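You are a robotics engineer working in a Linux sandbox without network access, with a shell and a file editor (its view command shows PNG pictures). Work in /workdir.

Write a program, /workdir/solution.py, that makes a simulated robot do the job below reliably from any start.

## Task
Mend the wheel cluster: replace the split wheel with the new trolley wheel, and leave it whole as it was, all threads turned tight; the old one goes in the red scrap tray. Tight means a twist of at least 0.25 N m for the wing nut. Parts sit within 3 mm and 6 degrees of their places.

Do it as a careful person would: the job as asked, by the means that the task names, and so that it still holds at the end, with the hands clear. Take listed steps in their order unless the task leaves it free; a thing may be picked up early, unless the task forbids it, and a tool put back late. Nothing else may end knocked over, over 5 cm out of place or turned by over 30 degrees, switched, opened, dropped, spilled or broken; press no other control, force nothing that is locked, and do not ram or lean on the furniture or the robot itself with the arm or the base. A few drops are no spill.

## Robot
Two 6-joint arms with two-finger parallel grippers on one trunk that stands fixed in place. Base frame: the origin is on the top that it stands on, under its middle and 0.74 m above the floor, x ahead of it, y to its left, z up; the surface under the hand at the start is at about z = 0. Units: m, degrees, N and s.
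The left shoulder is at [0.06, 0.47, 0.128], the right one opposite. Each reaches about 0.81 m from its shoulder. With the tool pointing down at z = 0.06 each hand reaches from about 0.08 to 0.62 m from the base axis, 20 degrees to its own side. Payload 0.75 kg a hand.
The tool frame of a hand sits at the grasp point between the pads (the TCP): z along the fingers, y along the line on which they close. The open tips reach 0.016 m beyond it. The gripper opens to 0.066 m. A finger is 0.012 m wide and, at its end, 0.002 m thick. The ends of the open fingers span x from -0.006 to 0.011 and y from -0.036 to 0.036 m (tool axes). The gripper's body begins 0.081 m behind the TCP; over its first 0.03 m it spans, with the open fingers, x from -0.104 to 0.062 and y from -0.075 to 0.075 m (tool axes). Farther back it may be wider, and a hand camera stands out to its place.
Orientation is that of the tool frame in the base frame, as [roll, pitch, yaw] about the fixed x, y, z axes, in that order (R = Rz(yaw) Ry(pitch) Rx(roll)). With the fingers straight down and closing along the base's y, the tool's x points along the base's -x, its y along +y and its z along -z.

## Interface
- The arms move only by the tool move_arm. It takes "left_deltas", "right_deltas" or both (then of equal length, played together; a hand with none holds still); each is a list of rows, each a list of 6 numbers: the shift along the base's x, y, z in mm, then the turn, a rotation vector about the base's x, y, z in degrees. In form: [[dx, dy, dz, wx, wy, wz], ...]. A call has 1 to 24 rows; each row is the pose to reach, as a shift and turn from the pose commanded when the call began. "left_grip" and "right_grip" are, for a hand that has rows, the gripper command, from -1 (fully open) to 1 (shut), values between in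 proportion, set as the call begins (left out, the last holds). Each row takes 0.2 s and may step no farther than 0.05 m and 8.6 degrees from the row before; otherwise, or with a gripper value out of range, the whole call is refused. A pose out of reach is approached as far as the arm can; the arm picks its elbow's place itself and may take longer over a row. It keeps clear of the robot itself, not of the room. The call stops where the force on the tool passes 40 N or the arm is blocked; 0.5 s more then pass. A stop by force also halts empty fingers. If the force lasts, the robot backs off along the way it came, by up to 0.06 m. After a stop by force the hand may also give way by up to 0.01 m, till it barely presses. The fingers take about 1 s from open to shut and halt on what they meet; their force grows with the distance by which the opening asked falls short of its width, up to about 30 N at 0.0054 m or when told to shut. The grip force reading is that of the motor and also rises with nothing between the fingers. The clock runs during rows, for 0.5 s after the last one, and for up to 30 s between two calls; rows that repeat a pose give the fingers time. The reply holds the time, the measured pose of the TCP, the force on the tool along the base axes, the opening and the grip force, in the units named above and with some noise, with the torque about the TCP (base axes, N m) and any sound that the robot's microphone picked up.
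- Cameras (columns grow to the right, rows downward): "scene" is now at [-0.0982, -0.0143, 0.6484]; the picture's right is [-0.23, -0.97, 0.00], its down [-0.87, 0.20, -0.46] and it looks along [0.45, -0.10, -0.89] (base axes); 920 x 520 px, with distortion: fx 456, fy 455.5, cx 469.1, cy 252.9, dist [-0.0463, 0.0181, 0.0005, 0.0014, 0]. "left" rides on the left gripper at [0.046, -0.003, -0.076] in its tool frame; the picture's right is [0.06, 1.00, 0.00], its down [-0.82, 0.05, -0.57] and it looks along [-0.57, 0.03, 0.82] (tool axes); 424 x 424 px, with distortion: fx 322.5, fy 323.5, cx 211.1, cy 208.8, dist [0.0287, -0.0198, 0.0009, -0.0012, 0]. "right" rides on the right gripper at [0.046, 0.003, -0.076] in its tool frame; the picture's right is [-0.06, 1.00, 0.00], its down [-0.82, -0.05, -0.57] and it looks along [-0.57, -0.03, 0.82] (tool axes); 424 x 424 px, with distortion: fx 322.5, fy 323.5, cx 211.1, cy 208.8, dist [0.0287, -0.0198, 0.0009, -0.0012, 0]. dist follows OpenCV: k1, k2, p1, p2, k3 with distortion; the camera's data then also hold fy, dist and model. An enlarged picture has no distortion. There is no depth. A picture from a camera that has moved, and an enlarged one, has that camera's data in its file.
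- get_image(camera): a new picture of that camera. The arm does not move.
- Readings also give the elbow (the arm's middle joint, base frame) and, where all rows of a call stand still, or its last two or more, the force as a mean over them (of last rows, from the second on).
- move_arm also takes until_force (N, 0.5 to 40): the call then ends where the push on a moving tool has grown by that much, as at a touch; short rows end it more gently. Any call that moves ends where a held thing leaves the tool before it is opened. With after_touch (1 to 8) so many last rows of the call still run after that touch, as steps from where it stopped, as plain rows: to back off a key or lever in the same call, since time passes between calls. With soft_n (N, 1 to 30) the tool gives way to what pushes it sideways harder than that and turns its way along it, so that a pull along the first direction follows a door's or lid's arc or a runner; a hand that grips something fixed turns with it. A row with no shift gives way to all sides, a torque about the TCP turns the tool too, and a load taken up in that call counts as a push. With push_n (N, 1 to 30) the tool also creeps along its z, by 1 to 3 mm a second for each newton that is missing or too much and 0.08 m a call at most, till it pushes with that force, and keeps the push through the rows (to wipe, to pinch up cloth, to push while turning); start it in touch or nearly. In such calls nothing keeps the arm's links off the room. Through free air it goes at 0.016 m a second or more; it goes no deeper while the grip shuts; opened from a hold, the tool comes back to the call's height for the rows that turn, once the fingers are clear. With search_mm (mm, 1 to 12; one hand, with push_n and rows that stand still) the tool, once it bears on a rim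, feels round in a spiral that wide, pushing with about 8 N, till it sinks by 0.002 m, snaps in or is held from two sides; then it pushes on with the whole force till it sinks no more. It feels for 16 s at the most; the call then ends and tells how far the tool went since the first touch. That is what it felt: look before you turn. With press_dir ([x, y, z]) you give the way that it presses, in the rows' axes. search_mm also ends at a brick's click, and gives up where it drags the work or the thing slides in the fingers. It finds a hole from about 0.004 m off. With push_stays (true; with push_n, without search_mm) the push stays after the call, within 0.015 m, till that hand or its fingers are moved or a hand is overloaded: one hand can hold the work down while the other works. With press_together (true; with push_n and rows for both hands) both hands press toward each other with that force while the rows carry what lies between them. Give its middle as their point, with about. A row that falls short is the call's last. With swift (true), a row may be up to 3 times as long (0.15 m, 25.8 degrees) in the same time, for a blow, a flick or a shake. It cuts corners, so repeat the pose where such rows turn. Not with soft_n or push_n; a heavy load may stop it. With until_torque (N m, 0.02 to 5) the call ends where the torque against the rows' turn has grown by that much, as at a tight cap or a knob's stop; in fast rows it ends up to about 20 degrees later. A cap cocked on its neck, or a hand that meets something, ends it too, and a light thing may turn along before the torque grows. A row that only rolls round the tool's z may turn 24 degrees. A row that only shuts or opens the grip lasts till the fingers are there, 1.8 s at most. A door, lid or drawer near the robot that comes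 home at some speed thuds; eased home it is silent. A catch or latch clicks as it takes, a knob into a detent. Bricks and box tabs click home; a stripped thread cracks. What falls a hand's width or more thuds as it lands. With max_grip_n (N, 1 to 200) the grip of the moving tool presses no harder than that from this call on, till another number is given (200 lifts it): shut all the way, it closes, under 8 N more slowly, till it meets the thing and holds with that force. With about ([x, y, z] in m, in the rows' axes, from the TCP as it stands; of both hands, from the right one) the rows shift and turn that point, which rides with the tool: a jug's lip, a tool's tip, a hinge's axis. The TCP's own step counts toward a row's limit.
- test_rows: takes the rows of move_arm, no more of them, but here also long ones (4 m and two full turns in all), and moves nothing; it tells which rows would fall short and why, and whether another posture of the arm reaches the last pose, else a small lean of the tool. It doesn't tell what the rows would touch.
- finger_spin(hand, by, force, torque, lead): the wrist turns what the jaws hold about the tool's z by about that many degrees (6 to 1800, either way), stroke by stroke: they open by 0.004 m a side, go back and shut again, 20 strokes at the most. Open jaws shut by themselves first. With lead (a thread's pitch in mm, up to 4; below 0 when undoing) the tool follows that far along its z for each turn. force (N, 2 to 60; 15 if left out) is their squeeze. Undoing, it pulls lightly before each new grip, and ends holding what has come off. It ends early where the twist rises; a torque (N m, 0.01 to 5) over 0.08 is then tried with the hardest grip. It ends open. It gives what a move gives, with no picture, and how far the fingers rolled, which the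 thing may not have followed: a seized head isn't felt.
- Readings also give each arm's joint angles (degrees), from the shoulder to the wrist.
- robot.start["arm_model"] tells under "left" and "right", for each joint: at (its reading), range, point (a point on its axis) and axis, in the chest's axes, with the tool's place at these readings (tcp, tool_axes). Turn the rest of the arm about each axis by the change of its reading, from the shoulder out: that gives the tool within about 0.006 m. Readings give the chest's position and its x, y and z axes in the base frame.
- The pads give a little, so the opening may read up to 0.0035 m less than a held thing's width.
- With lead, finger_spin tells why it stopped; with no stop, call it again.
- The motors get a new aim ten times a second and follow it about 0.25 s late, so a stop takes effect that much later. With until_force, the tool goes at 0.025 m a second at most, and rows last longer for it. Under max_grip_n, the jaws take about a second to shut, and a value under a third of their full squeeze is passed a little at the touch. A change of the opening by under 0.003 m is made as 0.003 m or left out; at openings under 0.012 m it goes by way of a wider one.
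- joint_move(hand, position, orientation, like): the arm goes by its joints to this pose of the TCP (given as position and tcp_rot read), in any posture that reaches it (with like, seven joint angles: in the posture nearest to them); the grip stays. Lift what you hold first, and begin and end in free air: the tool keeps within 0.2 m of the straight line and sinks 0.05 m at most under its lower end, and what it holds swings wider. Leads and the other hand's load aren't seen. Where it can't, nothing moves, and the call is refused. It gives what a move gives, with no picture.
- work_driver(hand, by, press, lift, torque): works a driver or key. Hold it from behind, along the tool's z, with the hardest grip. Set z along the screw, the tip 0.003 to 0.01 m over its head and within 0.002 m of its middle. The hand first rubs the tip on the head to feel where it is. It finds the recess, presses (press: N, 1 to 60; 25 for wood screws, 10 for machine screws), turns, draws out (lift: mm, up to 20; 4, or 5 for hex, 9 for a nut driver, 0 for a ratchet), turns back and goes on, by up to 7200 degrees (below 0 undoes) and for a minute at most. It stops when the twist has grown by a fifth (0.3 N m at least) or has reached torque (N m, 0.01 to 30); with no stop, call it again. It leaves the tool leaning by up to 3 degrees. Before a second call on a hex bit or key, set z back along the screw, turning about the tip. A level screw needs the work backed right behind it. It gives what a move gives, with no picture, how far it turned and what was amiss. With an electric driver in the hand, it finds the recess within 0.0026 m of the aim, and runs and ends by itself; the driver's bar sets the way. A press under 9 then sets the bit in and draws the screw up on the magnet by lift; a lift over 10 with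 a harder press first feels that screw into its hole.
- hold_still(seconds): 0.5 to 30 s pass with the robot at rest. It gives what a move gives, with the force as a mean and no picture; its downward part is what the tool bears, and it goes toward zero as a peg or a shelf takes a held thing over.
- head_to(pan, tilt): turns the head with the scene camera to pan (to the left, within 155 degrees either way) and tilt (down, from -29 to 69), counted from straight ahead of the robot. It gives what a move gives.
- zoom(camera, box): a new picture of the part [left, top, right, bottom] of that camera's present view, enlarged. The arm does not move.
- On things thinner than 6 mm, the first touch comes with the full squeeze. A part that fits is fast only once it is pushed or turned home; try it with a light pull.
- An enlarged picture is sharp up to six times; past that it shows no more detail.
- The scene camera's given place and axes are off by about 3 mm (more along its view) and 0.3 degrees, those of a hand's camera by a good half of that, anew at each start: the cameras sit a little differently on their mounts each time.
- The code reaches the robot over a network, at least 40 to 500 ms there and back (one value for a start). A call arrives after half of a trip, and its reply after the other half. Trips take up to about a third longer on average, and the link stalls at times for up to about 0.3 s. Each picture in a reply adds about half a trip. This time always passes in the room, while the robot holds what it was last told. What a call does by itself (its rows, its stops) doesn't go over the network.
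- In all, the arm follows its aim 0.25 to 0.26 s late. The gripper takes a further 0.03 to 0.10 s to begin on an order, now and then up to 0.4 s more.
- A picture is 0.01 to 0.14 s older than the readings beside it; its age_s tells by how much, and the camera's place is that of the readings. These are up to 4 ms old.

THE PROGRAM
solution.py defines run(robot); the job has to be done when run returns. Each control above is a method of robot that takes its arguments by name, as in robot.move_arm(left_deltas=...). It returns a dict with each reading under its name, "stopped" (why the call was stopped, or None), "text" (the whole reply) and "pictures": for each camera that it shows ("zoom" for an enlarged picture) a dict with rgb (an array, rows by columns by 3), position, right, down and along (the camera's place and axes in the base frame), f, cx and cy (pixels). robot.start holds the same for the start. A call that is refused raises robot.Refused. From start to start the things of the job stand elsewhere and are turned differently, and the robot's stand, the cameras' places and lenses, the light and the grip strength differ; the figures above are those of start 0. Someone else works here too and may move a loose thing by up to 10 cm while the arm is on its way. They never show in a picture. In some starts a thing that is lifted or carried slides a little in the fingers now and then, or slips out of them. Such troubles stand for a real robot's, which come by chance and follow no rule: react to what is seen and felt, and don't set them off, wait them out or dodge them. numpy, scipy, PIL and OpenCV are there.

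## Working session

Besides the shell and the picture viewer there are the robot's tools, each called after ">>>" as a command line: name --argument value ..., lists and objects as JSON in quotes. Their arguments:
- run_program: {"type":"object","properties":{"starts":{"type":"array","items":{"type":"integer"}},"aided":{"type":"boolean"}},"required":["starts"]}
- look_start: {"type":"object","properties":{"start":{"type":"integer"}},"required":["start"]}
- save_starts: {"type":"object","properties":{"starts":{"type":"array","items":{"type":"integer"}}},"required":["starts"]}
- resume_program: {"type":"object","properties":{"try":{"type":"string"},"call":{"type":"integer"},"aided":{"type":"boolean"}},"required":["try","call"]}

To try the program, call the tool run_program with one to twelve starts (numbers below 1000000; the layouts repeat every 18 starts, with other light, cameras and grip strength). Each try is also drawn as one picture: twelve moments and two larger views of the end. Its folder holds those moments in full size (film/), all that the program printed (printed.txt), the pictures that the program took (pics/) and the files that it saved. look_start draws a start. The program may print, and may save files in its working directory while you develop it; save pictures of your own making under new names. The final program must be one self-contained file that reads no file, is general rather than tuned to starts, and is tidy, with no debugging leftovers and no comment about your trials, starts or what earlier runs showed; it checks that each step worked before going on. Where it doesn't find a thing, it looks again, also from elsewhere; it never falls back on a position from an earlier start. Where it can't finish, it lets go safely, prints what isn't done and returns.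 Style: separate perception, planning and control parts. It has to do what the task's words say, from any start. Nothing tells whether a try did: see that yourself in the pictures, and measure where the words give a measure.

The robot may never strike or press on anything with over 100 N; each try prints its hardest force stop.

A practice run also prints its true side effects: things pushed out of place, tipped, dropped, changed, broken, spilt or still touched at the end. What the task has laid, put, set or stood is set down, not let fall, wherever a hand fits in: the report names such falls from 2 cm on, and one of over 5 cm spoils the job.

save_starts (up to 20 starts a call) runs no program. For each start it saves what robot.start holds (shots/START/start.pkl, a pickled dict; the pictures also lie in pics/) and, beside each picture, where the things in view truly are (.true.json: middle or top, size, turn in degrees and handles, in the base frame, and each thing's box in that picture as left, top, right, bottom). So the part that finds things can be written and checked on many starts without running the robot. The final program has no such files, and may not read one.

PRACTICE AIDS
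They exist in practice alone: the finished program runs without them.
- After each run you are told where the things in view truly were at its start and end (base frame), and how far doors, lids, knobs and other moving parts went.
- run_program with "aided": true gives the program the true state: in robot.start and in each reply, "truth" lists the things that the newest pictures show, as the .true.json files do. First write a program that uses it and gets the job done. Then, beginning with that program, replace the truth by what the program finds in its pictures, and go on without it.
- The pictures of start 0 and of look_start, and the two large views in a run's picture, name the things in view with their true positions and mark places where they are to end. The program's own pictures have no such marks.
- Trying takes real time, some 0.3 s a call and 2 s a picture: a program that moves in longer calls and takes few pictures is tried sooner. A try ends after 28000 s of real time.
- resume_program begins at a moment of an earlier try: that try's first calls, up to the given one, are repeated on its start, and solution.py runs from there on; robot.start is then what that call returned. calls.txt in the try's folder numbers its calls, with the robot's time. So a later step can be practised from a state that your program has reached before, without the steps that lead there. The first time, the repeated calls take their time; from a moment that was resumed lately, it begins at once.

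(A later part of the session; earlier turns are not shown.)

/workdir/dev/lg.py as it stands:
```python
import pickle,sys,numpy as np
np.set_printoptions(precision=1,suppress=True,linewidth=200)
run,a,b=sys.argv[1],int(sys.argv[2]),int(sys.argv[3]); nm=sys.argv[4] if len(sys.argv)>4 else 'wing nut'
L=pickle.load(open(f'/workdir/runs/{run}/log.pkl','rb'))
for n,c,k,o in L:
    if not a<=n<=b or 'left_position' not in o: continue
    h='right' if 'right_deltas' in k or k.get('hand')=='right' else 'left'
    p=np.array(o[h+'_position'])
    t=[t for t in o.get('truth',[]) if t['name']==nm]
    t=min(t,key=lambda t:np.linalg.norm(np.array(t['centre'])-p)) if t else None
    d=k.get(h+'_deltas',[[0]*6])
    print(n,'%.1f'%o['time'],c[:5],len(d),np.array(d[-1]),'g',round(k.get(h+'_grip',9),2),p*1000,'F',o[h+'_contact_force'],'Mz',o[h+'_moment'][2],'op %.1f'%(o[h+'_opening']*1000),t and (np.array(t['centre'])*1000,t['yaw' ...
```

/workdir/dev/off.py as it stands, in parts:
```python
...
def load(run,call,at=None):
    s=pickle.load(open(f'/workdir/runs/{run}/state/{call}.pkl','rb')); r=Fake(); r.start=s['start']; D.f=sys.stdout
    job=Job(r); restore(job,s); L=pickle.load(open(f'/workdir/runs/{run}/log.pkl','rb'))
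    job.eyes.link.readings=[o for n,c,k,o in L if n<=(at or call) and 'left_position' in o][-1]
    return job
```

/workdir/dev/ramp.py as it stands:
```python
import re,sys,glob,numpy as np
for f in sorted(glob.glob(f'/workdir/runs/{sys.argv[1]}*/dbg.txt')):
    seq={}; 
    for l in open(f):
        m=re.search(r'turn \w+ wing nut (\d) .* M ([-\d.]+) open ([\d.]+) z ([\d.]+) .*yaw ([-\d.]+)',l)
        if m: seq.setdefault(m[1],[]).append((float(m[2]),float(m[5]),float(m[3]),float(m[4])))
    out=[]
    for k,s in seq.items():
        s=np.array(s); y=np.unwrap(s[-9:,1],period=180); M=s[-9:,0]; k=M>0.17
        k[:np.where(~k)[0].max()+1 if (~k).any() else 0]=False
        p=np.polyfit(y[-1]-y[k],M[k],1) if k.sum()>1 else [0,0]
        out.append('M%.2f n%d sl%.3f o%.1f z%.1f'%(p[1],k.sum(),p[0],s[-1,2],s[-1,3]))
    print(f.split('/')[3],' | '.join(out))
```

>>> run_program --starts '[2045,2046,2047,2048,2049,2050,2051,2052,2053,2054,2055,2056]' --aided true

```text
start 2045: the program ran to its end; ended at 1480 s after 753 calls; force stops 0; side effects: none; picture: runs/033_start2045/film.png
truly, at the start (base frame, m): trolley wheel middle [0.32, -0.037, 0.047], turned -90.0 degrees; trolley wheel middle [0.32, 0.067, 0.047], turned -90.0 degrees; trolley wheel middle [0.113, -0.187, 0.014], turned 38.0 degrees; star plate middle [0.275, 0.015, 0.073], turned -90.0 degrees; wing nut middle [0.32, -0.037, 0.075], turned -90.0 degrees; wing nut middle [0.32, 0.067, 0.075], turned -90.0 degrees; wing nut middle [0.23, 0.015, 0.075], turned -90.0 degrees; split wheel middle [0.23, 0.015, 0.047], turned -90.0 degrees; red scrap tray top [0.321, -0.35, 0.004], turned -101.0 degrees; wheel cluster leaflet middle [0.533, -0.01, 0.133], turned -101.0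 degrees; scrap tray middle [0.321, -0.35, 0.015], turned -101.0 degrees
truly, at the end (base frame, m): trolley wheel middle [0.32, -0.037, 0.047], turned -90.0 degrees; trolley wheel middle [0.32, 0.067, 0.047], turned -90.0 degrees; trolley wheel middle [0.23, 0.015, 0.047], turned 38.0 degrees; star plate middle [0.275, 0.015, 0.072], turned -90.0 degrees; wing nut middle [0.32, -0.037, 0.075], turned 18.0 degrees; wing nut middle [0.32, 0.067, 0.075], turned -102.0 degrees; wing nut middle [0.23, 0.015, 0.075], turned -135.0 degrees; split wheel middle [0.321, -0.351, 0.018], turned -135.0 degrees; red scrap tray top [0.321, -0.35, 0.004], turned -101.0 degrees; scrap tray middle [0.321, -0.35, 0.015], turned -101.0 degrees; small parcel middle [0.305, 0.78, 0.027], turned -93.0 degrees; small parcel middle [0.155, 0.78, 0.016], turned 88.0 degrees
11 done; new wheel: it is not where it was

start 2046: the program ran to its end; ended at 1490 s after 791 calls; force stops 0; side effects: none; picture: runs/033_start2046/film.png
truly, at the start (base frame, m): trolley wheel middle [0.27, 0.013, 0.047], turned -90.0 degrees; trolley wheel middle [0.27, 0.117, 0.047], turned -90.0 degrees; trolley wheel middle [0.29, -0.136, 0.014], turned 135.0 degrees; star plate middle [0.225, 0.065, 0.073], turned -90.0 degrees; wing nut middle [0.27, 0.013, 0.075], turned -90.0 degrees; wing nut middle [0.27, 0.117, 0.075], turned -90.0 degrees; wing nut middle [0.18, 0.065, 0.075], turned -90.0 degrees; split wheel middle [0.18, 0.065, 0.047], turned -90.0 degrees; red scrap tray top [0.222, -0.267, 0.004], turned -91.0 degrees; wheel cluster leaflet middle [0.526, 0.094, 0.133], turned -101.0 degrees; scrap tray middle [0.222, -0.267, 0.015], turned -91.0 degrees
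truly, at the end (base frame, m): trolley wheel middle [0.27, 0.013, 0.047], turned -90.0 degrees; trolley wheel middle [0.27, 0.117, 0.047], turned -90.0 degrees; trolley wheel middle [0.18, 0.066, 0.047], turned 165.0 degrees; star plate middle [0.224, 0.066, 0.072], turned -90.0 degrees; wing nut middle [0.27, 0.013, 0.075], turned 52.0 degrees; wing nut middle [0.27, 0.117, 0.075], turned -50.0 degrees; wing nut middle [0.18, 0.065, 0.075], turned -104.0 degrees; split wheel middle [0.221, -0.265, 0.018], turned -120.0 degrees; red scrap tray top [0.222, -0.267, 0.004], turned -91.0 degrees; scrap tray middle [0.222, -0.267, 0.015], turned -91.0 degrees
11 done;

start 2047: the program ran to its end; ended at 1781 s after 811 calls; force stops 0; side effects: none; picture: runs/033_start2047/film.png
truly, at the start (base frame, m): trolley wheel middle [0.27, 0.013, 0.047], turned -90.0 degrees; trolley wheel middle [0.27, 0.117, 0.047], turned -90.0 degrees; trolley wheel middle [0.259, -0.093, 0.014], turned -40.0 degrees; star plate middle [0.225, 0.065, 0.073], turned -90.0 degrees; wing nut middle [0.27, 0.013, 0.075], turned -90.0 degrees; wing nut middle [0.27, 0.117, 0.075], turned -90.0 degrees; wing nut middle [0.18, 0.065, 0.075], turned -90.0 degrees; split wheel middle [0.18, 0.065, 0.047], turned -90.0 degrees; red scrap tray top [0.272, -0.301, 0.004], turned -96.0 degrees; scrap tray middle [0.272, -0.301, 0.015], turned -96.0 degrees; wheel cluster leaflet middle [0.499, 0.005, 0.133], turned -93.0 degrees
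truly, at the end (base frame, m): trolley wheel middle [0.27, 0.013, 0.047], turned -90.0 degrees; trolley wheel middle [0.27, 0.117, 0.047], turned -90.0 degrees; trolley wheel middle [0.18, 0.065, 0.047], turned -41.0 degrees; star plate middle [0.225, 0.066, 0.072], turned -90.0 degrees; wing nut middle [0.27, 0.013, 0.075], turned -98.0 degrees; wing nut middle [0.27, 0.117, 0.075], turned 77.0 degrees; wing nut middle [0.18, 0.065, 0.075], turned -103.0 degrees; split wheel middle [0.273, -0.301, 0.018], turned -134.0 degrees; red scrap tray top [0.272, -0.301, 0.004], turned -96.0 degrees; scrap tray middle [0.272, -0.301, 0.015], turned -96.0 degrees; small parcel middle [0.255, 0.83, 0.027], turned -93.0 degrees
11 done;

start 2048: the program ran to its end; ended at 1456 s after 744 calls; force stops 0; side effects: none; picture: runs/033_start2048/film.png
truly, at the start (base frame, m): trolley wheel middle [0.27, 0.013, 0.047], turned -90.0 degrees; trolley wheel middle [0.27, 0.117, 0.047], turned -90.0 degrees; trolley wheel middle [0.236, -0.088, 0.014], turned 131.0 degrees; star plate middle [0.225, 0.065, 0.073], turned -90.0 degrees; wing nut middle [0.27, 0.013, 0.075], turned -90.0 degrees; wing nut middle [0.27, 0.117, 0.075], turned -90.0 degrees; wing nut middle [0.18, 0.065, 0.075], turned -90.0 degrees; split wheel middle [0.18, 0.065, 0.047], turned -90.0 degrees; red scrap tray top [0.084, -0.197, 0.004], turned 47.0 degrees; wheel cluster leaflet middle [0.518, 0.091, 0.133], turned -75.0 degrees; scrap tray middle [0.084, -0.197, 0.015], turned 47.0 degrees
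truly, at the end (base frame, m): trolley wheel middle [0.27, 0.013, 0.047], turned -90.0 degrees; trolley wheel middle [0.27, 0.117, 0.047], turned -90.0 degrees; trolley wheel middle [0.18, 0.065, 0.047], turned 132.0 degrees; star plate middle [0.225, 0.064, 0.072], turned -90.0 degrees; wing nut middle [0.27, 0.013, 0.075], turned -100.0 degrees; wing nut middle [0.27, 0.117, 0.075], turned -87.0 degrees; wing nut middle [0.18, 0.065, 0.075], turned -104.0 degrees; split wheel middle [0.085, -0.197, 0.018], turned -69.0 degrees; red scrap tray top [0.084, -0.196, 0.004], turned 47.0 degrees; scrap tray middle [0.084, -0.196, 0.015], turned 47.0 degrees
11 done; star plate: it is not where it was | star plate: stopped in row 11 (left hand): the held thing left the too

start 2049: the program ran to its end; ended at 1631 s after 780 calls; force stops 0; side effects: none; picture: runs/033_start2049/film.png
truly, at the start (base frame, m): trolley wheel middle [0.13, -0.013, 0.047], turned 90.0 degrees; trolley wheel middle [0.13, -0.117, 0.047], turned 90.0 degrees; trolley wheel middle [0.336, 0.055, 0.014], turned -160.0 degrees; star plate middle [0.175, -0.065, 0.073], turned 90.0 degrees; wing nut middle [0.13, -0.013, 0.075], turned 90.0 degrees; wing nut middle [0.13, -0.117, 0.075], turned 90.0 degrees; wing nut middle [0.22, -0.065, 0.075], turned 90.0 degrees; split wheel middle [0.22, -0.065, 0.047], turned 90.0 degrees; red scrap tray top [0.184, 0.208, 0.004], turned 28.0 degrees; scrap tray middle [0.184, 0.208, 0.015], turned 28.0 degrees
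truly, at the end (base frame, m): trolley wheel middle [0.13, -0.013, 0.047], turned 90.0 degrees; trolley wheel middle [0.13, -0.117, 0.047], turned 90.0 degrees; trolley wheel middle [0.22, -0.065, 0.047], turned -160.0 degrees; star plate middle [0.175, -0.065, 0.072], turned 90.0 degrees; wing nut middle [0.13, -0.013, 0.075], turned -178.0 degrees; wing nut middle [0.13, -0.117, 0.075], turned -137.0 degrees; wing nut middle [0.22, -0.065, 0.075], turned -136.0 degrees; split wheel middle [0.184, 0.208, 0.018], turned 104.0 degrees; red scrap tray top [0.185, 0.208, 0.004], turned 28.0 degrees; scrap tray middle [0.185, 0.208, 0.015], turned 28.0 degrees
11 done;

start 2050: the program ran to its end; ended at 1449 s after 781 calls; force stops 1, the hardest at 42 N; side effects: none; picture: runs/033_start2050/film.png
truly, at the start (base frame, m): trolley wheel middle [0.27, 0.013, 0.047], turned -90.0 degrees; trolley wheel middle [0.27, 0.117, 0.047], turned -90.0 degrees; trolley wheel middle [0.112, 0.185, 0.014], turned 148.0 degrees; star plate middle [0.225, 0.065, 0.073], turned -90.0 degrees; wing nut middle [0.27, 0.013, 0.075], turned -90.0 degrees; wing nut middle [0.27, 0.117, 0.075], turned -90.0 degrees; wing nut middle [0.18, 0.065, 0.075], turned -90.0 degrees; split wheel middle [0.18, 0.065, 0.047], turned -90.0 degrees; red scrap tray top [0.129, -0.184, 0.004], turned -98.0 degrees; wheel cluster leaflet middle [0.505, 0.093, 0.133], turned -107.0 degrees; scrap tray middle [0.129, -0.184, 0.015], turned -98.0 degrees
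truly, at the end (base frame, m): trolley wheel middle [0.27, 0.013, 0.047], turned -90.0 degrees; trolley wheel middle [0.27, 0.117, 0.047], turned -90.0 degrees; trolley wheel middle [0.18, 0.065, 0.047], turned 149.0 degrees; star plate middle [0.225, 0.065, 0.072], turned -90.0 degrees; wing nut middle [0.27, 0.013, 0.075], turned -23.0 degrees; wing nut middle [0.27, 0.117, 0.075], turned -14.0 degrees; wing nut middle [0.18, 0.065, 0.075], turned -131.0 degrees; split wheel middle [0.129, -0.181, 0.018], turned -95.0 degrees; red scrap tray top [0.129, -0.184, 0.004], turned -98.0 degrees; scrap tray middle [0.129, -0.184, 0.015], turned -98.0 degrees
11 done; wing nut 1: stopped in row 4 (left hand): the force on the tool passed

start 2051: the program ran to its end; ended at 1522 s after 789 calls; force stops 0; side effects: none; picture: runs/033_start2051/film.png
truly, at the start (base frame, m): trolley wheel middle [0.32, -0.037, 0.047], turned -90.0 degrees; trolley wheel middle [0.32, 0.067, 0.047], turned -90.0 degrees; trolley wheel middle [0.138, -0.11, 0.014], turned 126.0 degrees; star plate middle [0.275, 0.015, 0.073], turned -90.0 degrees; wing nut middle [0.32, -0.037, 0.075], turned -90.0 degrees; wing nut middle [0.32, 0.067, 0.075], turned -90.0 degrees; wing nut middle [0.23, 0.015, 0.075], turned -90.0 degrees; split wheel middle [0.23, 0.015, 0.047], turned -90.0 degrees; red scrap tray top [0.299, -0.332, 0.004], turned -85.0 degrees; scrap tray middle [0.299, -0.332, 0.015], turned -85.0 degrees; wheel cluster leaflet middle [0.574, 0.14, 0.133], turned -92.0 degrees
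truly, at the end (base frame, m): trolley wheel middle [0.32, -0.037, 0.047], turned -90.0 degrees; trolley wheel middle [0.32, 0.067, 0.047], turned -90.0 degrees; trolley wheel middle [0.231, 0.015, 0.047], turned 126.0 degrees; star plate middle [0.275, 0.015, 0.072], turned -90.0 degrees; wing nut middle [0.32, -0.037, 0.075], turned 33.0 degrees; wing nut middle [0.32, 0.067, 0.075], turned -88.0 degrees; wing nut middle [0.23, 0.015, 0.075], turned -118.0 degrees; split wheel middle [0.298, -0.333, 0.018], turned -135.0 degrees; red scrap tray top [0.299, -0.332, 0.004], turned -85.0 degrees; scrap tray middle [0.299, -0.332, 0.015], turned -85.0 degrees; small parcel middle [0.305, 0.78, 0.027], turned -93.0 degrees; small parcel middle [0.155, 0.78, 0.016], turned 88.0 degrees
11 done; star plate: it is not where it was

start 2052: the program ran to its end; ended at 1484 s after 769 calls; force stops 0; side effects: none; picture: runs/033_start2052/film.png
truly, at the start (base frame, m): trolley wheel middle [0.27, 0.013, 0.047], turned -90.0 degrees; trolley wheel middle [0.27, 0.117, 0.047], turned -90.0 degrees; trolley wheel middle [0.184, -0.106, 0.014], turned 33.0 degrees; star plate middle [0.225, 0.065, 0.073], turned -90.0 degrees; wing nut middle [0.27, 0.013, 0.075], turned -90.0 degrees; wing nut middle [0.27, 0.117, 0.075], turned -90.0 degrees; wing nut middle [0.18, 0.065, 0.075], turned -90.0 degrees; split wheel middle [0.18, 0.065, 0.047], turned -90.0 degrees; red scrap tray top [0.181, -0.294, 0.004], turned -98.0 degrees; wheel cluster leaflet middle [0.459, -0.04, 0.133], turned -99.0 degrees; scrap tray middle [0.181, -0.294, 0.015], turned -98.0 degrees
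truly, at the end (base frame, m): trolley wheel middle [0.27, 0.013, 0.047], turned -90.0 degrees; trolley wheel middle [0.27, 0.117, 0.047], turned -90.0 degrees; trolley wheel middle [0.18, 0.065, 0.047], turned 48.0 degrees; star plate middle [0.225, 0.066, 0.072], turned -90.0 degrees; wing nut middle [0.27, 0.013, 0.075], turned -83.0 degrees; wing nut middle [0.27, 0.117, 0.075], turned -58.0 degrees; wing nut middle [0.18, 0.065, 0.075], turned -104.0 degrees; split wheel middle [0.181, -0.297, 0.018], turned -105.0 degrees; red scrap tray top [0.182, -0.294, 0.004], turned -98.0 degrees; scrap tray middle [0.182, -0.294, 0.015], turned -98.0 degrees
11 done;

start 2053: the program ran to its end; ended at 1671 s after 805 calls; force stops 0; side effects: none; picture: runs/033_start2053/film.png
truly, at the start (base frame, m): trolley wheel middle [0.27, 0.013, 0.047], turned -90.0 degrees; trolley wheel middle [0.27, 0.117, 0.047], turned -90.0 degrees; trolley wheel middle [0.144, -0.064, 0.014], turned 43.0 degrees; star plate middle [0.225, 0.065, 0.073], turned -90.0 degrees; wing nut middle [0.27, 0.013, 0.075], turned -90.0 degrees; wing nut middle [0.27, 0.117, 0.075], turned -90.0 degrees; wing nut middle [0.18, 0.065, 0.075], turned -90.0 degrees; split wheel middle [0.18, 0.065, 0.047], turned -90.0 degrees; red scrap tray top [0.118, -0.275, 0.004], turned -56.0 degrees; wheel cluster leaflet middle [0.532, 0.138, 0.133], turned -84.0 degrees; scrap tray middle [0.118, -0.275, 0.015], turned -56.0 degrees
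truly, at the end (base frame, m): trolley wheel middle [0.27, 0.013, 0.047], turned -90.0 degrees; trolley wheel middle [0.27, 0.117, 0.047], turned -90.0 degrees; trolley wheel middle [0.18, 0.065, 0.047], turned 58.0 degrees; star plate middle [0.225, 0.066, 0.072], turned -90.0 degrees; wing nut middle [0.27, 0.013, 0.075], turned 80.0 degrees; wing nut middle [0.27, 0.117, 0.075], turned 77.0 degrees; wing nut middle [0.18, 0.065, 0.075], turned -123.0 degrees; split wheel middle [0.119, -0.277, 0.018], turned -90.0 degrees; red scrap tray top [0.118, -0.275, 0.004], turned -56.0 degrees; scrap tray middle [0.118, -0.275, 0.015], turned -56.0 degrees; small parcel middle [0.255, 0.83, 0.027], turned -93.0 degrees
11 done;

start 2054: the program ran to its end; ended at 1542 s after 787 calls; force stops 0; side effects: none; picture: runs/033_start2054/film.png
truly, at the start (base frame, m): trolley wheel middle [0.27, 0.013, 0.047], turned -90.0 degrees; trolley wheel middle [0.27, 0.117, 0.047], turned -90.0 degrees; trolley wheel middle [0.095, -0.04, 0.014], turned -9.0 degrees; star plate middle [0.225, 0.065, 0.073], turned -90.0 degrees; wing nut middle [0.27, 0.013, 0.075], turned -90.0 degrees; wing nut middle [0.27, 0.117, 0.075], turned -90.0 degrees; wing nut middle [0.18, 0.065, 0.075], turned -90.0 degrees; split wheel middle [0.18, 0.065, 0.047], turned -90.0 degrees; red scrap tray top [0.253, -0.275, 0.004], turned 47.0 degrees; wheel cluster leaflet middle [0.471, 0.016, 0.133], turned -86.0 degrees; scrap tray middle [0.253, -0.275, 0.015], turned 47.0 degrees
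truly, at the end (base frame, m): trolley wheel middle [0.27, 0.013, 0.047], turned -90.0 degrees; trolley wheel middle [0.27, 0.117, 0.047], turned -90.0 degrees; trolley wheel middle [0.18, 0.065, 0.047], turned 6.0 degrees; star plate middle [0.225, 0.066, 0.072], turned -90.0 degrees; wing nut middle [0.27, 0.013, 0.075], turned -84.0 degrees; wing nut middle [0.27, 0.117, 0.075], turned -104.0 degrees; wing nut middle [0.18, 0.065, 0.075], turned 153.0 degrees; split wheel middle [0.254, -0.277, 0.018], turned -120.0 degrees; red scrap tray top [0.255, -0.274, 0.004], turned 47.0 degrees; scrap tray middle [0.255, -0.274, 0.015], turned 47.0 degrees
11 done; wing nut 1: it is not where it was

start 2055: the program ran to its end; ended at 1382 s after 741 calls; force stops 0; side effects: none; picture: runs/033_start2055/film.png
truly, at the start (base frame, m): trolley wheel middle [0.27, 0.013, 0.047], turned -90.0 degrees; trolley wheel middle [0.27, 0.117, 0.047], turned -90.0 degrees; trolley wheel middle [0.153, -0.103, 0.014], turned 59.0 degrees; star plate middle [0.225, 0.065, 0.073], turned -90.0 degrees; wing nut middle [0.27, 0.013, 0.075], turned -90.0 degrees; wing nut middle [0.27, 0.117, 0.075], turned -90.0 degrees; wing nut middle [0.18, 0.065, 0.075], turned -90.0 degrees; split wheel middle [0.18, 0.065, 0.047], turned -90.0 degrees; red scrap tray top [0.314, -0.264, 0.004], turned -107.0 degrees; wheel cluster leaflet middle [0.461, 0.19, 0.133], turned -75.0 degrees; scrap tray middle [0.314, -0.264, 0.015], turned -107.0 degrees
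truly, at the end (base frame, m): trolley wheel middle [0.27, 0.013, 0.047], turned -90.0 degrees; trolley wheel middle [0.27, 0.117, 0.047], turned -90.0 degrees; trolley wheel middle [0.18, 0.065, 0.047], turned 74.0 degrees; star plate middle [0.225, 0.065, 0.072], turned -90.0 degrees; wing nut middle [0.27, 0.013, 0.075], turned -55.0 degrees; wing nut middle [0.27, 0.117, 0.075], turned -105.0 degrees; wing nut middle [0.18, 0.065, 0.075], turned -100.0 degrees; split wheel middle [0.314, -0.266, 0.018], turned -119.0 degrees; red scrap tray top [0.315, -0.263, 0.004], turned -107.0 degrees; scrap tray middle [0.315, -0.263, 0.015], turned -107.0 degrees; wheel cluster leaflet middle [0.461, 0.19, 0.133], turned -75.0 degrees
11 done;

start 2056: the program ran to its end; ended at 1617 s after 787 calls; force stops 0; side effects: none; picture: runs/033_start2056/film.png
truly, at the start (base frame, m): trolley wheel middle [0.27, 0.013, 0.047], turned -90.0 degrees; trolley wheel middle [0.27, 0.117, 0.047], turned -90.0 degrees; trolley wheel middle [0.105, 0.011, 0.014], turned 21.0 degrees; star plate middle [0.225, 0.065, 0.073], turned -90.0 degrees; wing nut middle [0.27, 0.013, 0.075], turned -90.0 degrees; wing nut middle [0.27, 0.117, 0.075], turned -90.0 degrees; wing nut middle [0.18, 0.065, 0.075], turned -90.0 degrees; split wheel middle [0.18, 0.065, 0.047], turned -90.0 degrees; red scrap tray top [0.3, -0.268, 0.004], turned -113.0 degrees; wheel cluster leaflet middle [0.465, 0.1, 0.133], turned -76.0 degrees; scrap tray middle [0.3, -0.268, 0.015], turned -113.0 degrees
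truly, at the end (base frame, m): trolley wheel middle [0.27, 0.013, 0.047], turned -90.0 degrees; trolley wheel middle [0.27, 0.117, 0.047], turned -90.0 degrees; trolley wheel middle [0.18, 0.065, 0.047], turned 38.0 degrees; star plate middle [0.225, 0.064, 0.072], turned -90.0 degrees; wing nut middle [0.27, 0.013, 0.075], turned -101.0 degrees; wing nut middle [0.27, 0.117, 0.075], turned -102.0 degrees; wing nut middle [0.18, 0.065, 0.075], turned -104.0 degrees; split wheel middle [0.301, -0.268, 0.018], turned -120.0 degrees; red scrap tray top [0.301, -0.267, 0.004], turned -113.0 degrees; scrap tray middle [0.301, -0.267, 0.015], turned -113.0 degrees
11 done;
```

```bash
cd /workdir; python3 dev/ramp.py 033 2>/dev/null| cut -c1-130; n=$(grep -n STOP runs/033_start2050/dbg.txt | head -1 | cut -d: -f1); sed -n "$((n-6)),$((n+3))p" runs/033_start2050/dbg.txt | cut -c1-170; c=$(grep STOP runs/033_start2050/dbg.txt | head -1 | awk '{print $1}'); python3 dev/lg.py 033_start2050 $((c-6)) $((c+1)) | cut -c1-200; python3 - <<EOF
import pickle,numpy as np
np.set_printoptions(precision=1,suppress=True,linewidth=200)
for run,c in (('033_start2050',$c),('030_start2034',668)):
    L={n:(k,o) for n,_,k,o in pickle.load(open(f'runs/{run}/log.pkl','rb'))}
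    for n in (c-1,c):
        if 'left_deltas' in L[n][0]: print(n,np.array(L[n][0]['left_deltas']))
EOF
```

```text
033_start2045 M0.53 n6 sl0.019 o34.9 z84.0 | M0.52 n4 sl0.023 o34.7 z83.6 | M0.54 n5 sl0.021 o35.0 z83.8
033_start2046 M0.49 n6 sl0.014 o35.0 z83.2 | M0.52 n5 sl0.020 o35.0 z83.5 | M0.51 n5 sl0.019 o35.0 z82.8
033_start2047 M0.53 n4 sl0.024 o35.0 z84.1 | M0.55 n4 sl0.026 o34.5 z83.1 | M0.53 n5 sl0.020 o35.0 z83.3
033_start2048 M0.53 n5 sl0.019 o35.0 z83.6 | M0.56 n6 sl0.023 o34.7 z83.0 | M0.52 n5 sl0.023 o34.7 z83.4
033_start2049 M0.48 n5 sl0.013 o34.9 z84.2 | M0.57 n6 sl0.021 o34.9 z84.0 | M0.53 n6 sl0.021 o35.0 z84.3
033_start2050 M0.50 n5 sl0.019 o34.9 z84.4 | M0.54 n5 sl0.019 o34.6 z83.7 | M0.43 n7 sl0.015 o34.9 z84.1
033_start2051 M0.54 n4 sl0.022 o34.8 z83.6 | M0.53 n7 sl0.018 o34.8 z83.7 | M0.56 n6 sl0.018 o34.8 z83.2
033_start2052 M0.54 n5 sl0.022 o34.9 z83.7 | M0.55 n5 sl0.022 o34.7 z83.7 | M0.42 n7 sl0.008 o36.2 z85.2
033_start2053 M0.52 n8 sl0.015 o34.6 z83.8 | M0.53 n7 sl0.016 o34.6 z83.8 | M0.55 n7 sl0.020 o34.9 z83.1
033_start2054 M0.51 n5 sl0.020 o34.8 z84.1 | M0.52 n5 sl0.019 o34.8 z84.2 | M0.46 n8 sl0.014 o36.2 z86.1
033_start2055 M0.53 n6 sl0.019 o34.9 z84.4 | M0.54 n7 sl0.019 o34.7 z83.9 | M0.52 n5 sl0.018 o34.7 z84.3
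033_start2056 M0.53 n5 sl0.023 o34.8 z84.0 | M0.55 n5 sl0.021 o34.4 z83.3 | M0.54 n6 sl0.019 o34.8 z83.7
 389  772.7  == tighten wing nut 1
 389  772.7  pick left wing nut 1
 390  778.6   travel left (91.1 271.6 19.3 h-179.1 l0.0) 0.1 -> (90.8 270.1 61.1 h-179.0 l0.3)
 391  778.6   locate 0.93 57 (89.9 272.1 0.5 h0.3 l0.4)
 391  778.6   track left wing nut 1 -> (89.9 272.1 0.5 h0.3 l0.0)truth-est [-0.1 -1.5 -0.5] yaw -90.0 tilt 0
 393  782.4   settle (91.9 272.1 43.5 h-179.7 l0.0) 0.0 -> [-0.2  0.6 -0. ]
 396  787.3   STOP move_arm stopped in row 4 (left hand): the force on the tool passed its limit at 42 N (the readings are from after the stop); the commanded pose is now
 396  787.3   !! settle (91.9 272.1 18.5 h-179.7 l0.0) Stopped stopped in row 4 (left hand): the force on the tool passed its limit at 42 N (the readings are from after t
 396  787.3  == tighten wing nut 1
 396  787.3  pick left wing nut 1
390 778.6 move_ 19 [-146.6  207.   -65.8    0.4    4.    61.2] g -0.52 [ 90.8 263.3  57.7] F [-0.7, -1.5, 2.6] Mz 0.0 op 49.6 (array([ 96., 270.,  10.]), -90.0, 0) 
392 780.9 move_ 6 [  1.3   0.5 -17.3   0.1  -0.1  -0.5] g 9 [ 91.9 266.4  37. ] F [-0.3, -1.4, -3.7] Mz 0.03 op 49.6 (array([ 96., 270.,  10.]), -90.0, 0) 
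393 782.4 move_ 4 [ 0.1 -0.2  0.5 -0.1 -0.  -0. ] g 9 [ 92.5 264.6  40. ] F [0.1, -0.9, 0.0] Mz -0.02 op 49.6 (array([ 96., 270.,  10.]), -90.0, 0) 
394 784.6 move_ 8 [  0.5  -0.6 -25.1  -0.   -0.1   0.1] g 9 [ 92.8 264.9  16.1] F [0.0, 0.8, 14.2] Mz -0.06 op 50.6 (array([ 96., 270.,  10.]), -90.0, 0) 
395 785.9 move_ 4 [-0.   0.  -0.3 -0.  -0.  -0.1] g 9 [ 92.9 264.8  16.1] F [-1.5, 2.5, 15.5] Mz 0.06 op 50.6 (array([ 96., 270.,  10.]), -90.0, 0) 
396 787.3 move_ 4 [-0.   0.  -0.3 -0.  -0.  -0. ] g 9 [ 92.8 265.   16.1] F [-0.6, 1.6, 4.9] Mz -0.01 op 50.2 (array([ 96., 270.,  10.]), -90.0, 0) stopped in row 4 (left hand): the force on the tool 
397 789.3 move_ 3 [ 0.  0. 30.  0. -0. -0.] g 9 [ 91.7 268.4  40.9] F [0.8, -1.3, -6.0] Mz 0.0 op 49.6 (array([ 96., 270.,  10.]), -90.0, 0) 
395 [[-0.4  4.  -5.2  1.1  0.2 -0.1]
 [-0.4  4.  -5.2  1.1  0.2 -0.1]
 [-0.4  4.  -5.2  1.1  0.2 -0.1]
 [-0.   0.  -0.3 -0.  -0.  -0.1]]
396 [[-1.   3.9 -5.2  1.1  0.2 -0. ]
 [-1.   3.9 -5.2  1.1  0.2 -0. ]
 [-1.   3.9 -5.2  1.1  0.2 -0. ]
 [-0.   0.  -0.3 -0.  -0.  -0. ]]
667 [[-0.3 -2.7 -6.4  0.3  0.1 -0. ]
 [-0.3 -2.7 -6.4  0.3  0.1 -0. ]
 [-0.3 -2.7 -6.4  0.3  0.1 -0. ]
 [-0.1 -0.1 -0.2  0.  -0.   0. ]]
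668 [[ -3.2   2.3 -11.3   1.5   0.8  -0. ]
 [ -3.2   2.3 -11.3   1.5   0.8  -0. ]
 [ -3.2   2.3 -11.3   1.5   0.8  -0. ]
 [ -0.1  -0.1  -0.2   0.    0.    0. ]]
```

```bash
cd /workdir; ls; wc -l src/*; diff -r src bak/src_032 | head -80
```

```text
bak
dev
pics
runs
shots
solution.py
src
start0
tools
view
  134 src/a_geometry.py
  165 src/b_parts.py
  252 src/c_perception.py
  160 src/c_world.py
  128 src/d_arm_model.py
  233 src/e_planning.py
  288 src/f_control.py
  550 src/g_job.py
 1910 total
diff -r src/a_geometry.py bak/src_032/a_geometry.py
45c45
<     """The arm met too much force, was blocked, or lost its load."""
---
>     """The arm met too much force, or was blocked."""
diff -r src/b_parts.py bak/src_032/b_parts.py
19c19
< TRAY_INSIDE, TRAY_FLOOR = 0.060, 0.004
---
> TRAY_INSIDE, TRAY_FLOOR, TRAY_RIM = 0.060, 0.004, 0.030
diff -r src/c_perception.py bak/src_032/c_perception.py
249c249
<     angles = np.radians(np.arange(-130, 131, 10))
---
>     angles = np.radians(np.r_[np.arange(-130, 131, 10)])
diff -r src/e_planning.py bak/src_032/e_planning.py
179,180c179
<     return [frame(level(yaw=turn * (i + 1) / count)[:3, :3] @ pose[:3, :3], pose[:3, 3])
<             for i, pose in enumerate(poses)]
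---
>     return [frame(level(yaw=turn * (i + 1) / count)[:3, :3] @ pose[:3, :3], pose[:3, 3]) for i, pose in enumerate(poses)]
```

```bash
cd /workdir; cat src/f_control.py
```

```text
# ========================================================================= control

class Link:
    """The robot's controls, with the latest readings kept at hand."""

    def __init__(self, robot):
        self.robot, self.readings = robot, robot.start

    def call(self, control, **arguments):
        try:
            reply = getattr(self.robot, control)(**arguments)
        except self.robot.Refused as refusal:
            raise Trouble(f"{control} was refused: {refusal}") from refusal
        if "left_position" in reply:
            self.readings = reply
        return reply

    def picture(self, camera, box=None):
        if box is None:
            return Picture(self.call("get_image", camera=camera)["pictures"][camera])
        return Picture(self.call("zoom", camera=camera, box=[int(v) for v in box])["pictures"]["zoom"])


class Arm:
    """Moves one hand to true poses, leading each joint by its sag and its friction."""

    STIFFNESS = np.array([2.2, 1.45, 2.9, 0.4, 1.9, 0.2])      # N m per degree
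    FRICTION = np.array([0.11, 1.06, 0.42, 0.05, 0.15, 0.11])  # degrees of lead
    SAG = np.array([2.7, 0.58])                                # degrees per metre of lever

    def __init__(self, link, hand):
        self.link, self.hand, self.side = link, hand, 1 if hand == "left" else -1
        start = link.robot.start
        self.chain = Chain(start, hand)
        self.calibration = Calibration(self.chain, inv(self.read_pose) @ Picture(start["pictures"][hand]).pose)
        self.aim = self.read_pose           # the commanded pose
        self.adrift = True                  # the commanded pose is only roughly known
        self.bias, self.friction = np.zeros(6), self.FRICTION
        self.failures = []                  # poses that it did not get to
        self._joints = None, None

    # ---- state

    def reading(self, name):
        return np.array(self.link.readings[f"{self.hand}_{name}"])

    @property
    def read_pose(self):
        rotation = Rotation.from_euler("xyz", self.reading("tcp_rot"), degrees=True)
        return frame(rotation.as_matrix(), self.reading("position"))

    @property
    def joints(self):
        if self._joints[0] is not self.link.readings:
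            rough = self.chain.counted(self.reading("joint angles"))
            self._joints = self.link.readings, self.chain.solve(self.read_pose, rough)
        return self._joints[1]

    @property
    def tool(self):
        return self.calibration.tool(self.joints)

    @property
    def opening(self):
        return float(self.reading("opening"))

    @property
    def twist(self):
        return float(self.reading("moment")[2])

    def look(self):
        """A picture from the hand's camera, placed by the calibration."""
        picture = self.link.picture(self.hand)
        picture.pose = self.tool @ self.calibration.mount
        return picture

    def fingers(self):
        return moved(finger_shape(self.opening), self.tool)

    def joints_for(self, goal):
        joints = self.joints.copy()
        swing = wrap(bearing(self.tool[:3, 3] - self.chain.shoulder) - bearing(goal[:3, 3] - self.chain.shoulder))
        joints[[0, 5]] += swing, swing + wrap(heading(goal) - heading(self.tool))
        joints = self.chain.solve(goal, joints, self.calibration.tool)
        joints[5] = wrap(joints[5])
        return joints

    def path(self, poses):
        """The joints for one pose after another, or None if one is out of reach."""
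        path = [self.joints]
        for pose in poses:
            path.append(self.chain.solve(pose, path[-1], self.calibration.tool))
            beyond = (path[-1] < self.chain.limits[:, 0] + 1) | (path[-1] > self.chain.limits[:, 1] - 1)
            if beyond.any() or apart(pose, self.calibration.tool(path[-1]))[0] > MM:
                return None
        return path[1:]

    # ---- commands

    def holding_aim(self, joints):
        """The joint command under which the arm rests at these joints."""
        sag = np.zeros(6)
        sag[1:3] = self.SAG * self.chain.levers(joints)
        return joints - sag + self.bias

    def anchor(self):
        """Give an absolute command, so that the commanded pose is known. In free air only."""
        aim = self.chain.pose(self.holding_aim(self.joints))
        angles = Rotation.from_matrix(aim[:3, :3]).as_euler("xyz", degrees=True)
        self.link.call("joint_move", hand=self.hand, position=aim[:3, 3].tolist(),
                       orientation=angles.tolist(), like=self.reading("joint angles").tolist())
        self.aim, self.adrift = aim, False

    def send(self, rows, opening=None, **options):
        """One call of move_arm. Returns why the arm was stopped, or None."""
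        if opening is not None:
            options[f"{self.hand}_grip"] = float(np.clip(1 - 2 * opening / FULL_OPENING, -1, 1))
        options[f"{self.hand}_deltas"] = np.array(rows, float).tolist()
        stopped = self.link.call("move_arm", **options)["stopped"]
        if stopped:
            self.aim, self.adrift = self.chain.pose(self.holding_aim(self.joints)), True
        return stopped

    def play(self, aims, opening=None):
        """Send commanded poses as rows, in as many rows and calls as it takes."""
        fine = []
        for before, aim in zip([self.aim] + aims, aims):
            distance, angle = apart(aim, before)
            count = int(max(distance / 0.045, angle / 8.3)) + 1
            fine += [between(before, aim, (i + 1) / count) for i in range(count)]
        while fine:
            rows = [gap(aim, self.aim) * np.repeat([1 / MM, 180 / np.pi], 3) for aim in fine[:24]]
            rows = list(itertools.takewhile(lambda row: norm(row[3:]) < 170, rows))
            stopped = self.send(rows, opening)
            if stopped:
                raise Stopped(stopped)
            self.aim, fine = fine[len(rows) - 1], fine[len(rows):]

    def follow(self, poses, opening=None, press=0.0, free=True):
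        """Pass through true poses and end pressing down with so many newtons.

        free: the hand meets nothing, so that its lag tells of the joints' sag and friction.
        """
        path, before, lead, aims = self.path(poses), self.joints, np.zeros(6), []
        if path is None:
            raise Trouble(f"the {self.hand} arm does not reach")
        for joints in path:
            lead = np.clip(lead + (joints - before) / 0.05, -1, 1)
            aims.append(self.holding_aim(joints) + lead * self.friction)
            before = joints
        push = self.chain.jacobian(before)[2] * -press / self.STIFFNESS
        aims += [aims[-1] + push] * 2 + [self.holding_aim(before) + push]
        self.play([self.chain.pose(aim) for aim in aims], opening)
        if free:
            error = np.clip(self.joints - before, -0.6, 0.6) * (np.abs(lead) == 1)
            self.bias = self.bias - 0.22 * error
            self.friction = np.clip(self.friction - 0.07 * lead * error, 0.5 * self.FRICTION, 1.6 * self.FRICTION)

    def move(self, goal, pace=0.02, **options):
        self.follow(straight(self.tool, goal, pace), **options)

    def settle(self, goal, within=0.5 * MM):
        """Move, and correct until the tool is that near; with each try, a little more is let pass."""
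        bias, least = self.bias, np.inf
        for tries in range(20):
            error = gap(goal, self.tool)
            miss = max(norm(error[:2]), abs(error[2]) - 0.3 * MM)
            if miss < (1 + tries / 10) * within and apart(goal, self.tool)[1] < 1:
                return
            least = min(least, miss)
            if tries > 6 and least > 2 * MM:
                break
            self.move(goal, 0.006)
        self.bias = bias
        raise Trouble(f"the {self.hand} hand does not settle at its goal")

    def slide(self, goal, forces=(0,), slack=4 * MM):
        """Take what is held up or down to goal, a little at a time. Returns whether it got there.

        Where it lags by more than slack, the forces are tried one after another.
        """
        sense, width = np.sign(goal[2, 3] - self.tool[2, 3]), self.opening
        while True:
            way = sense * (goal[2, 3] - self.tool[2, 3])
            left = way - 7 * MM if way > 9 * MM else 0
            step = raised(goal, -sense * left)
            for force in forces:
                with suppress(Stopped):
                    self.move(step, (3 if left else 1.5) * MM, press=-sense * force, free=False)
                self.check_width(width)
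                if sense * (step[2, 3] - self.tool[2, 3]) < (4 * MM if left else slack):
                    break
            else:
                return False
            if not left:
                return True

    def check_width(self, width):
        """Raises Lost if a thing of that width is no longer between the fingers."""
        if self.opening < 0.6 * width:
            raise Lost("it slipped out of the fingers")

    def grip(self, opening):
        self.play([self.aim], opening)
        return self.opening

    def back_off(self):
        """Lift the hand clear after a stop, and make its commanded pose known again."""
        self.play([raised(self.aim, height) for height in (0.01, 0.02, 0.03)])
        self.anchor()

    def roll(self, angle, rise=0.0, wait=0, opening=None, **options):
        """Turn the last joint alone to an angle, after so many rows. Returns why it stopped."""
        turn = angle + self.bias[5] - self.chain.solve(self.aim, self.joints)[5]
        count = int(abs(turn) / 22.5) + 1
        shares = np.r_[np.zeros(wait), np.arange(1, count + 1) / count]
        rows = [[0, 0, rise * share / MM, *(-self.aim[:3, 2] * turn * share)] for share in shares]
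        stopped = self.send(rows, opening, **options)
        if not stopped:
            self.aim = raised(self.aim, rise) @ level(yaw=-turn)
        return stopped


Held = namedtuple("Held", "thing hold grip width")      # hold: the thing's pose in the tool's frame


class Hands:
    """Both arms: one at a time is out over the table while the other rests at the side."""

    def __init__(self, link, world):
        self.world, self.arms = world, [Arm(link, "left"), Arm(link, "right")]
        self.out, self.held = None, None

    def rest_pose(self, arm):
        """Out of the head's view; with a load, low over the table."""
        if self.held:
            return pointing_down((0.30, arm.side * 0.42, 0.07), heading(arm.tool))
        return pointing_down((0.27, arm.side * 0.46, 0.29), 180)

    def clear_view(self):
        for arm in self.arms:
            arm.anchor()
            arm.move(self.rest_pose(arm), 0.035)

    def rest(self):
        if self.out:
            self.travel(self.out, self.rest_pose(self.out))
        if not self.held:
            self.out = None

    def travel(self, arm, goal, opening=FULL_OPENING):
        """Go over everything to goal, or to the lowest pose above it that has room to spare."""
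        if self.out is not arm:
            self.rest()
        self.out = arm
        if arm.adrift:
            arm.back_off()
        if self.held:
            thing, hold, grip, _ = self.held
            arm.follow(plan_route(arm, self.world.relief(thing), goal, grip.width, load_points(thing.kind, hold)))
            self.check_hold()
        else:
            arm.follow(plan_route(arm, self.world.relief(), goal, opening, hand_points(0)[0]), opening)

    def shut(self, grip):
        """Close the fingers on a part."""
        width = self.out.grip(0)
        if abs(width - grip.width) > 3.5 * MM:
            self.out.grip(grip.opening)
            raise Trouble(f"the fingers shut to {width / MM:.0f} mm")

    def check_hold(self):
        """Note where the held thing is now; raises Lost if it has left the fingers."""
        thing, hold, _, width = self.held
        thing.pose = self.out.tool @ hold
        try:
            self.out.check_width(width)
        except Lost:
            self.held = None
            raise

    def let_go(self, grip):
        """Open the fingers and rise clear."""
        self.held = None
        self.out.grip(grip.opening)
        self.travel(self.out, self.out.tool, grip.opening)
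```

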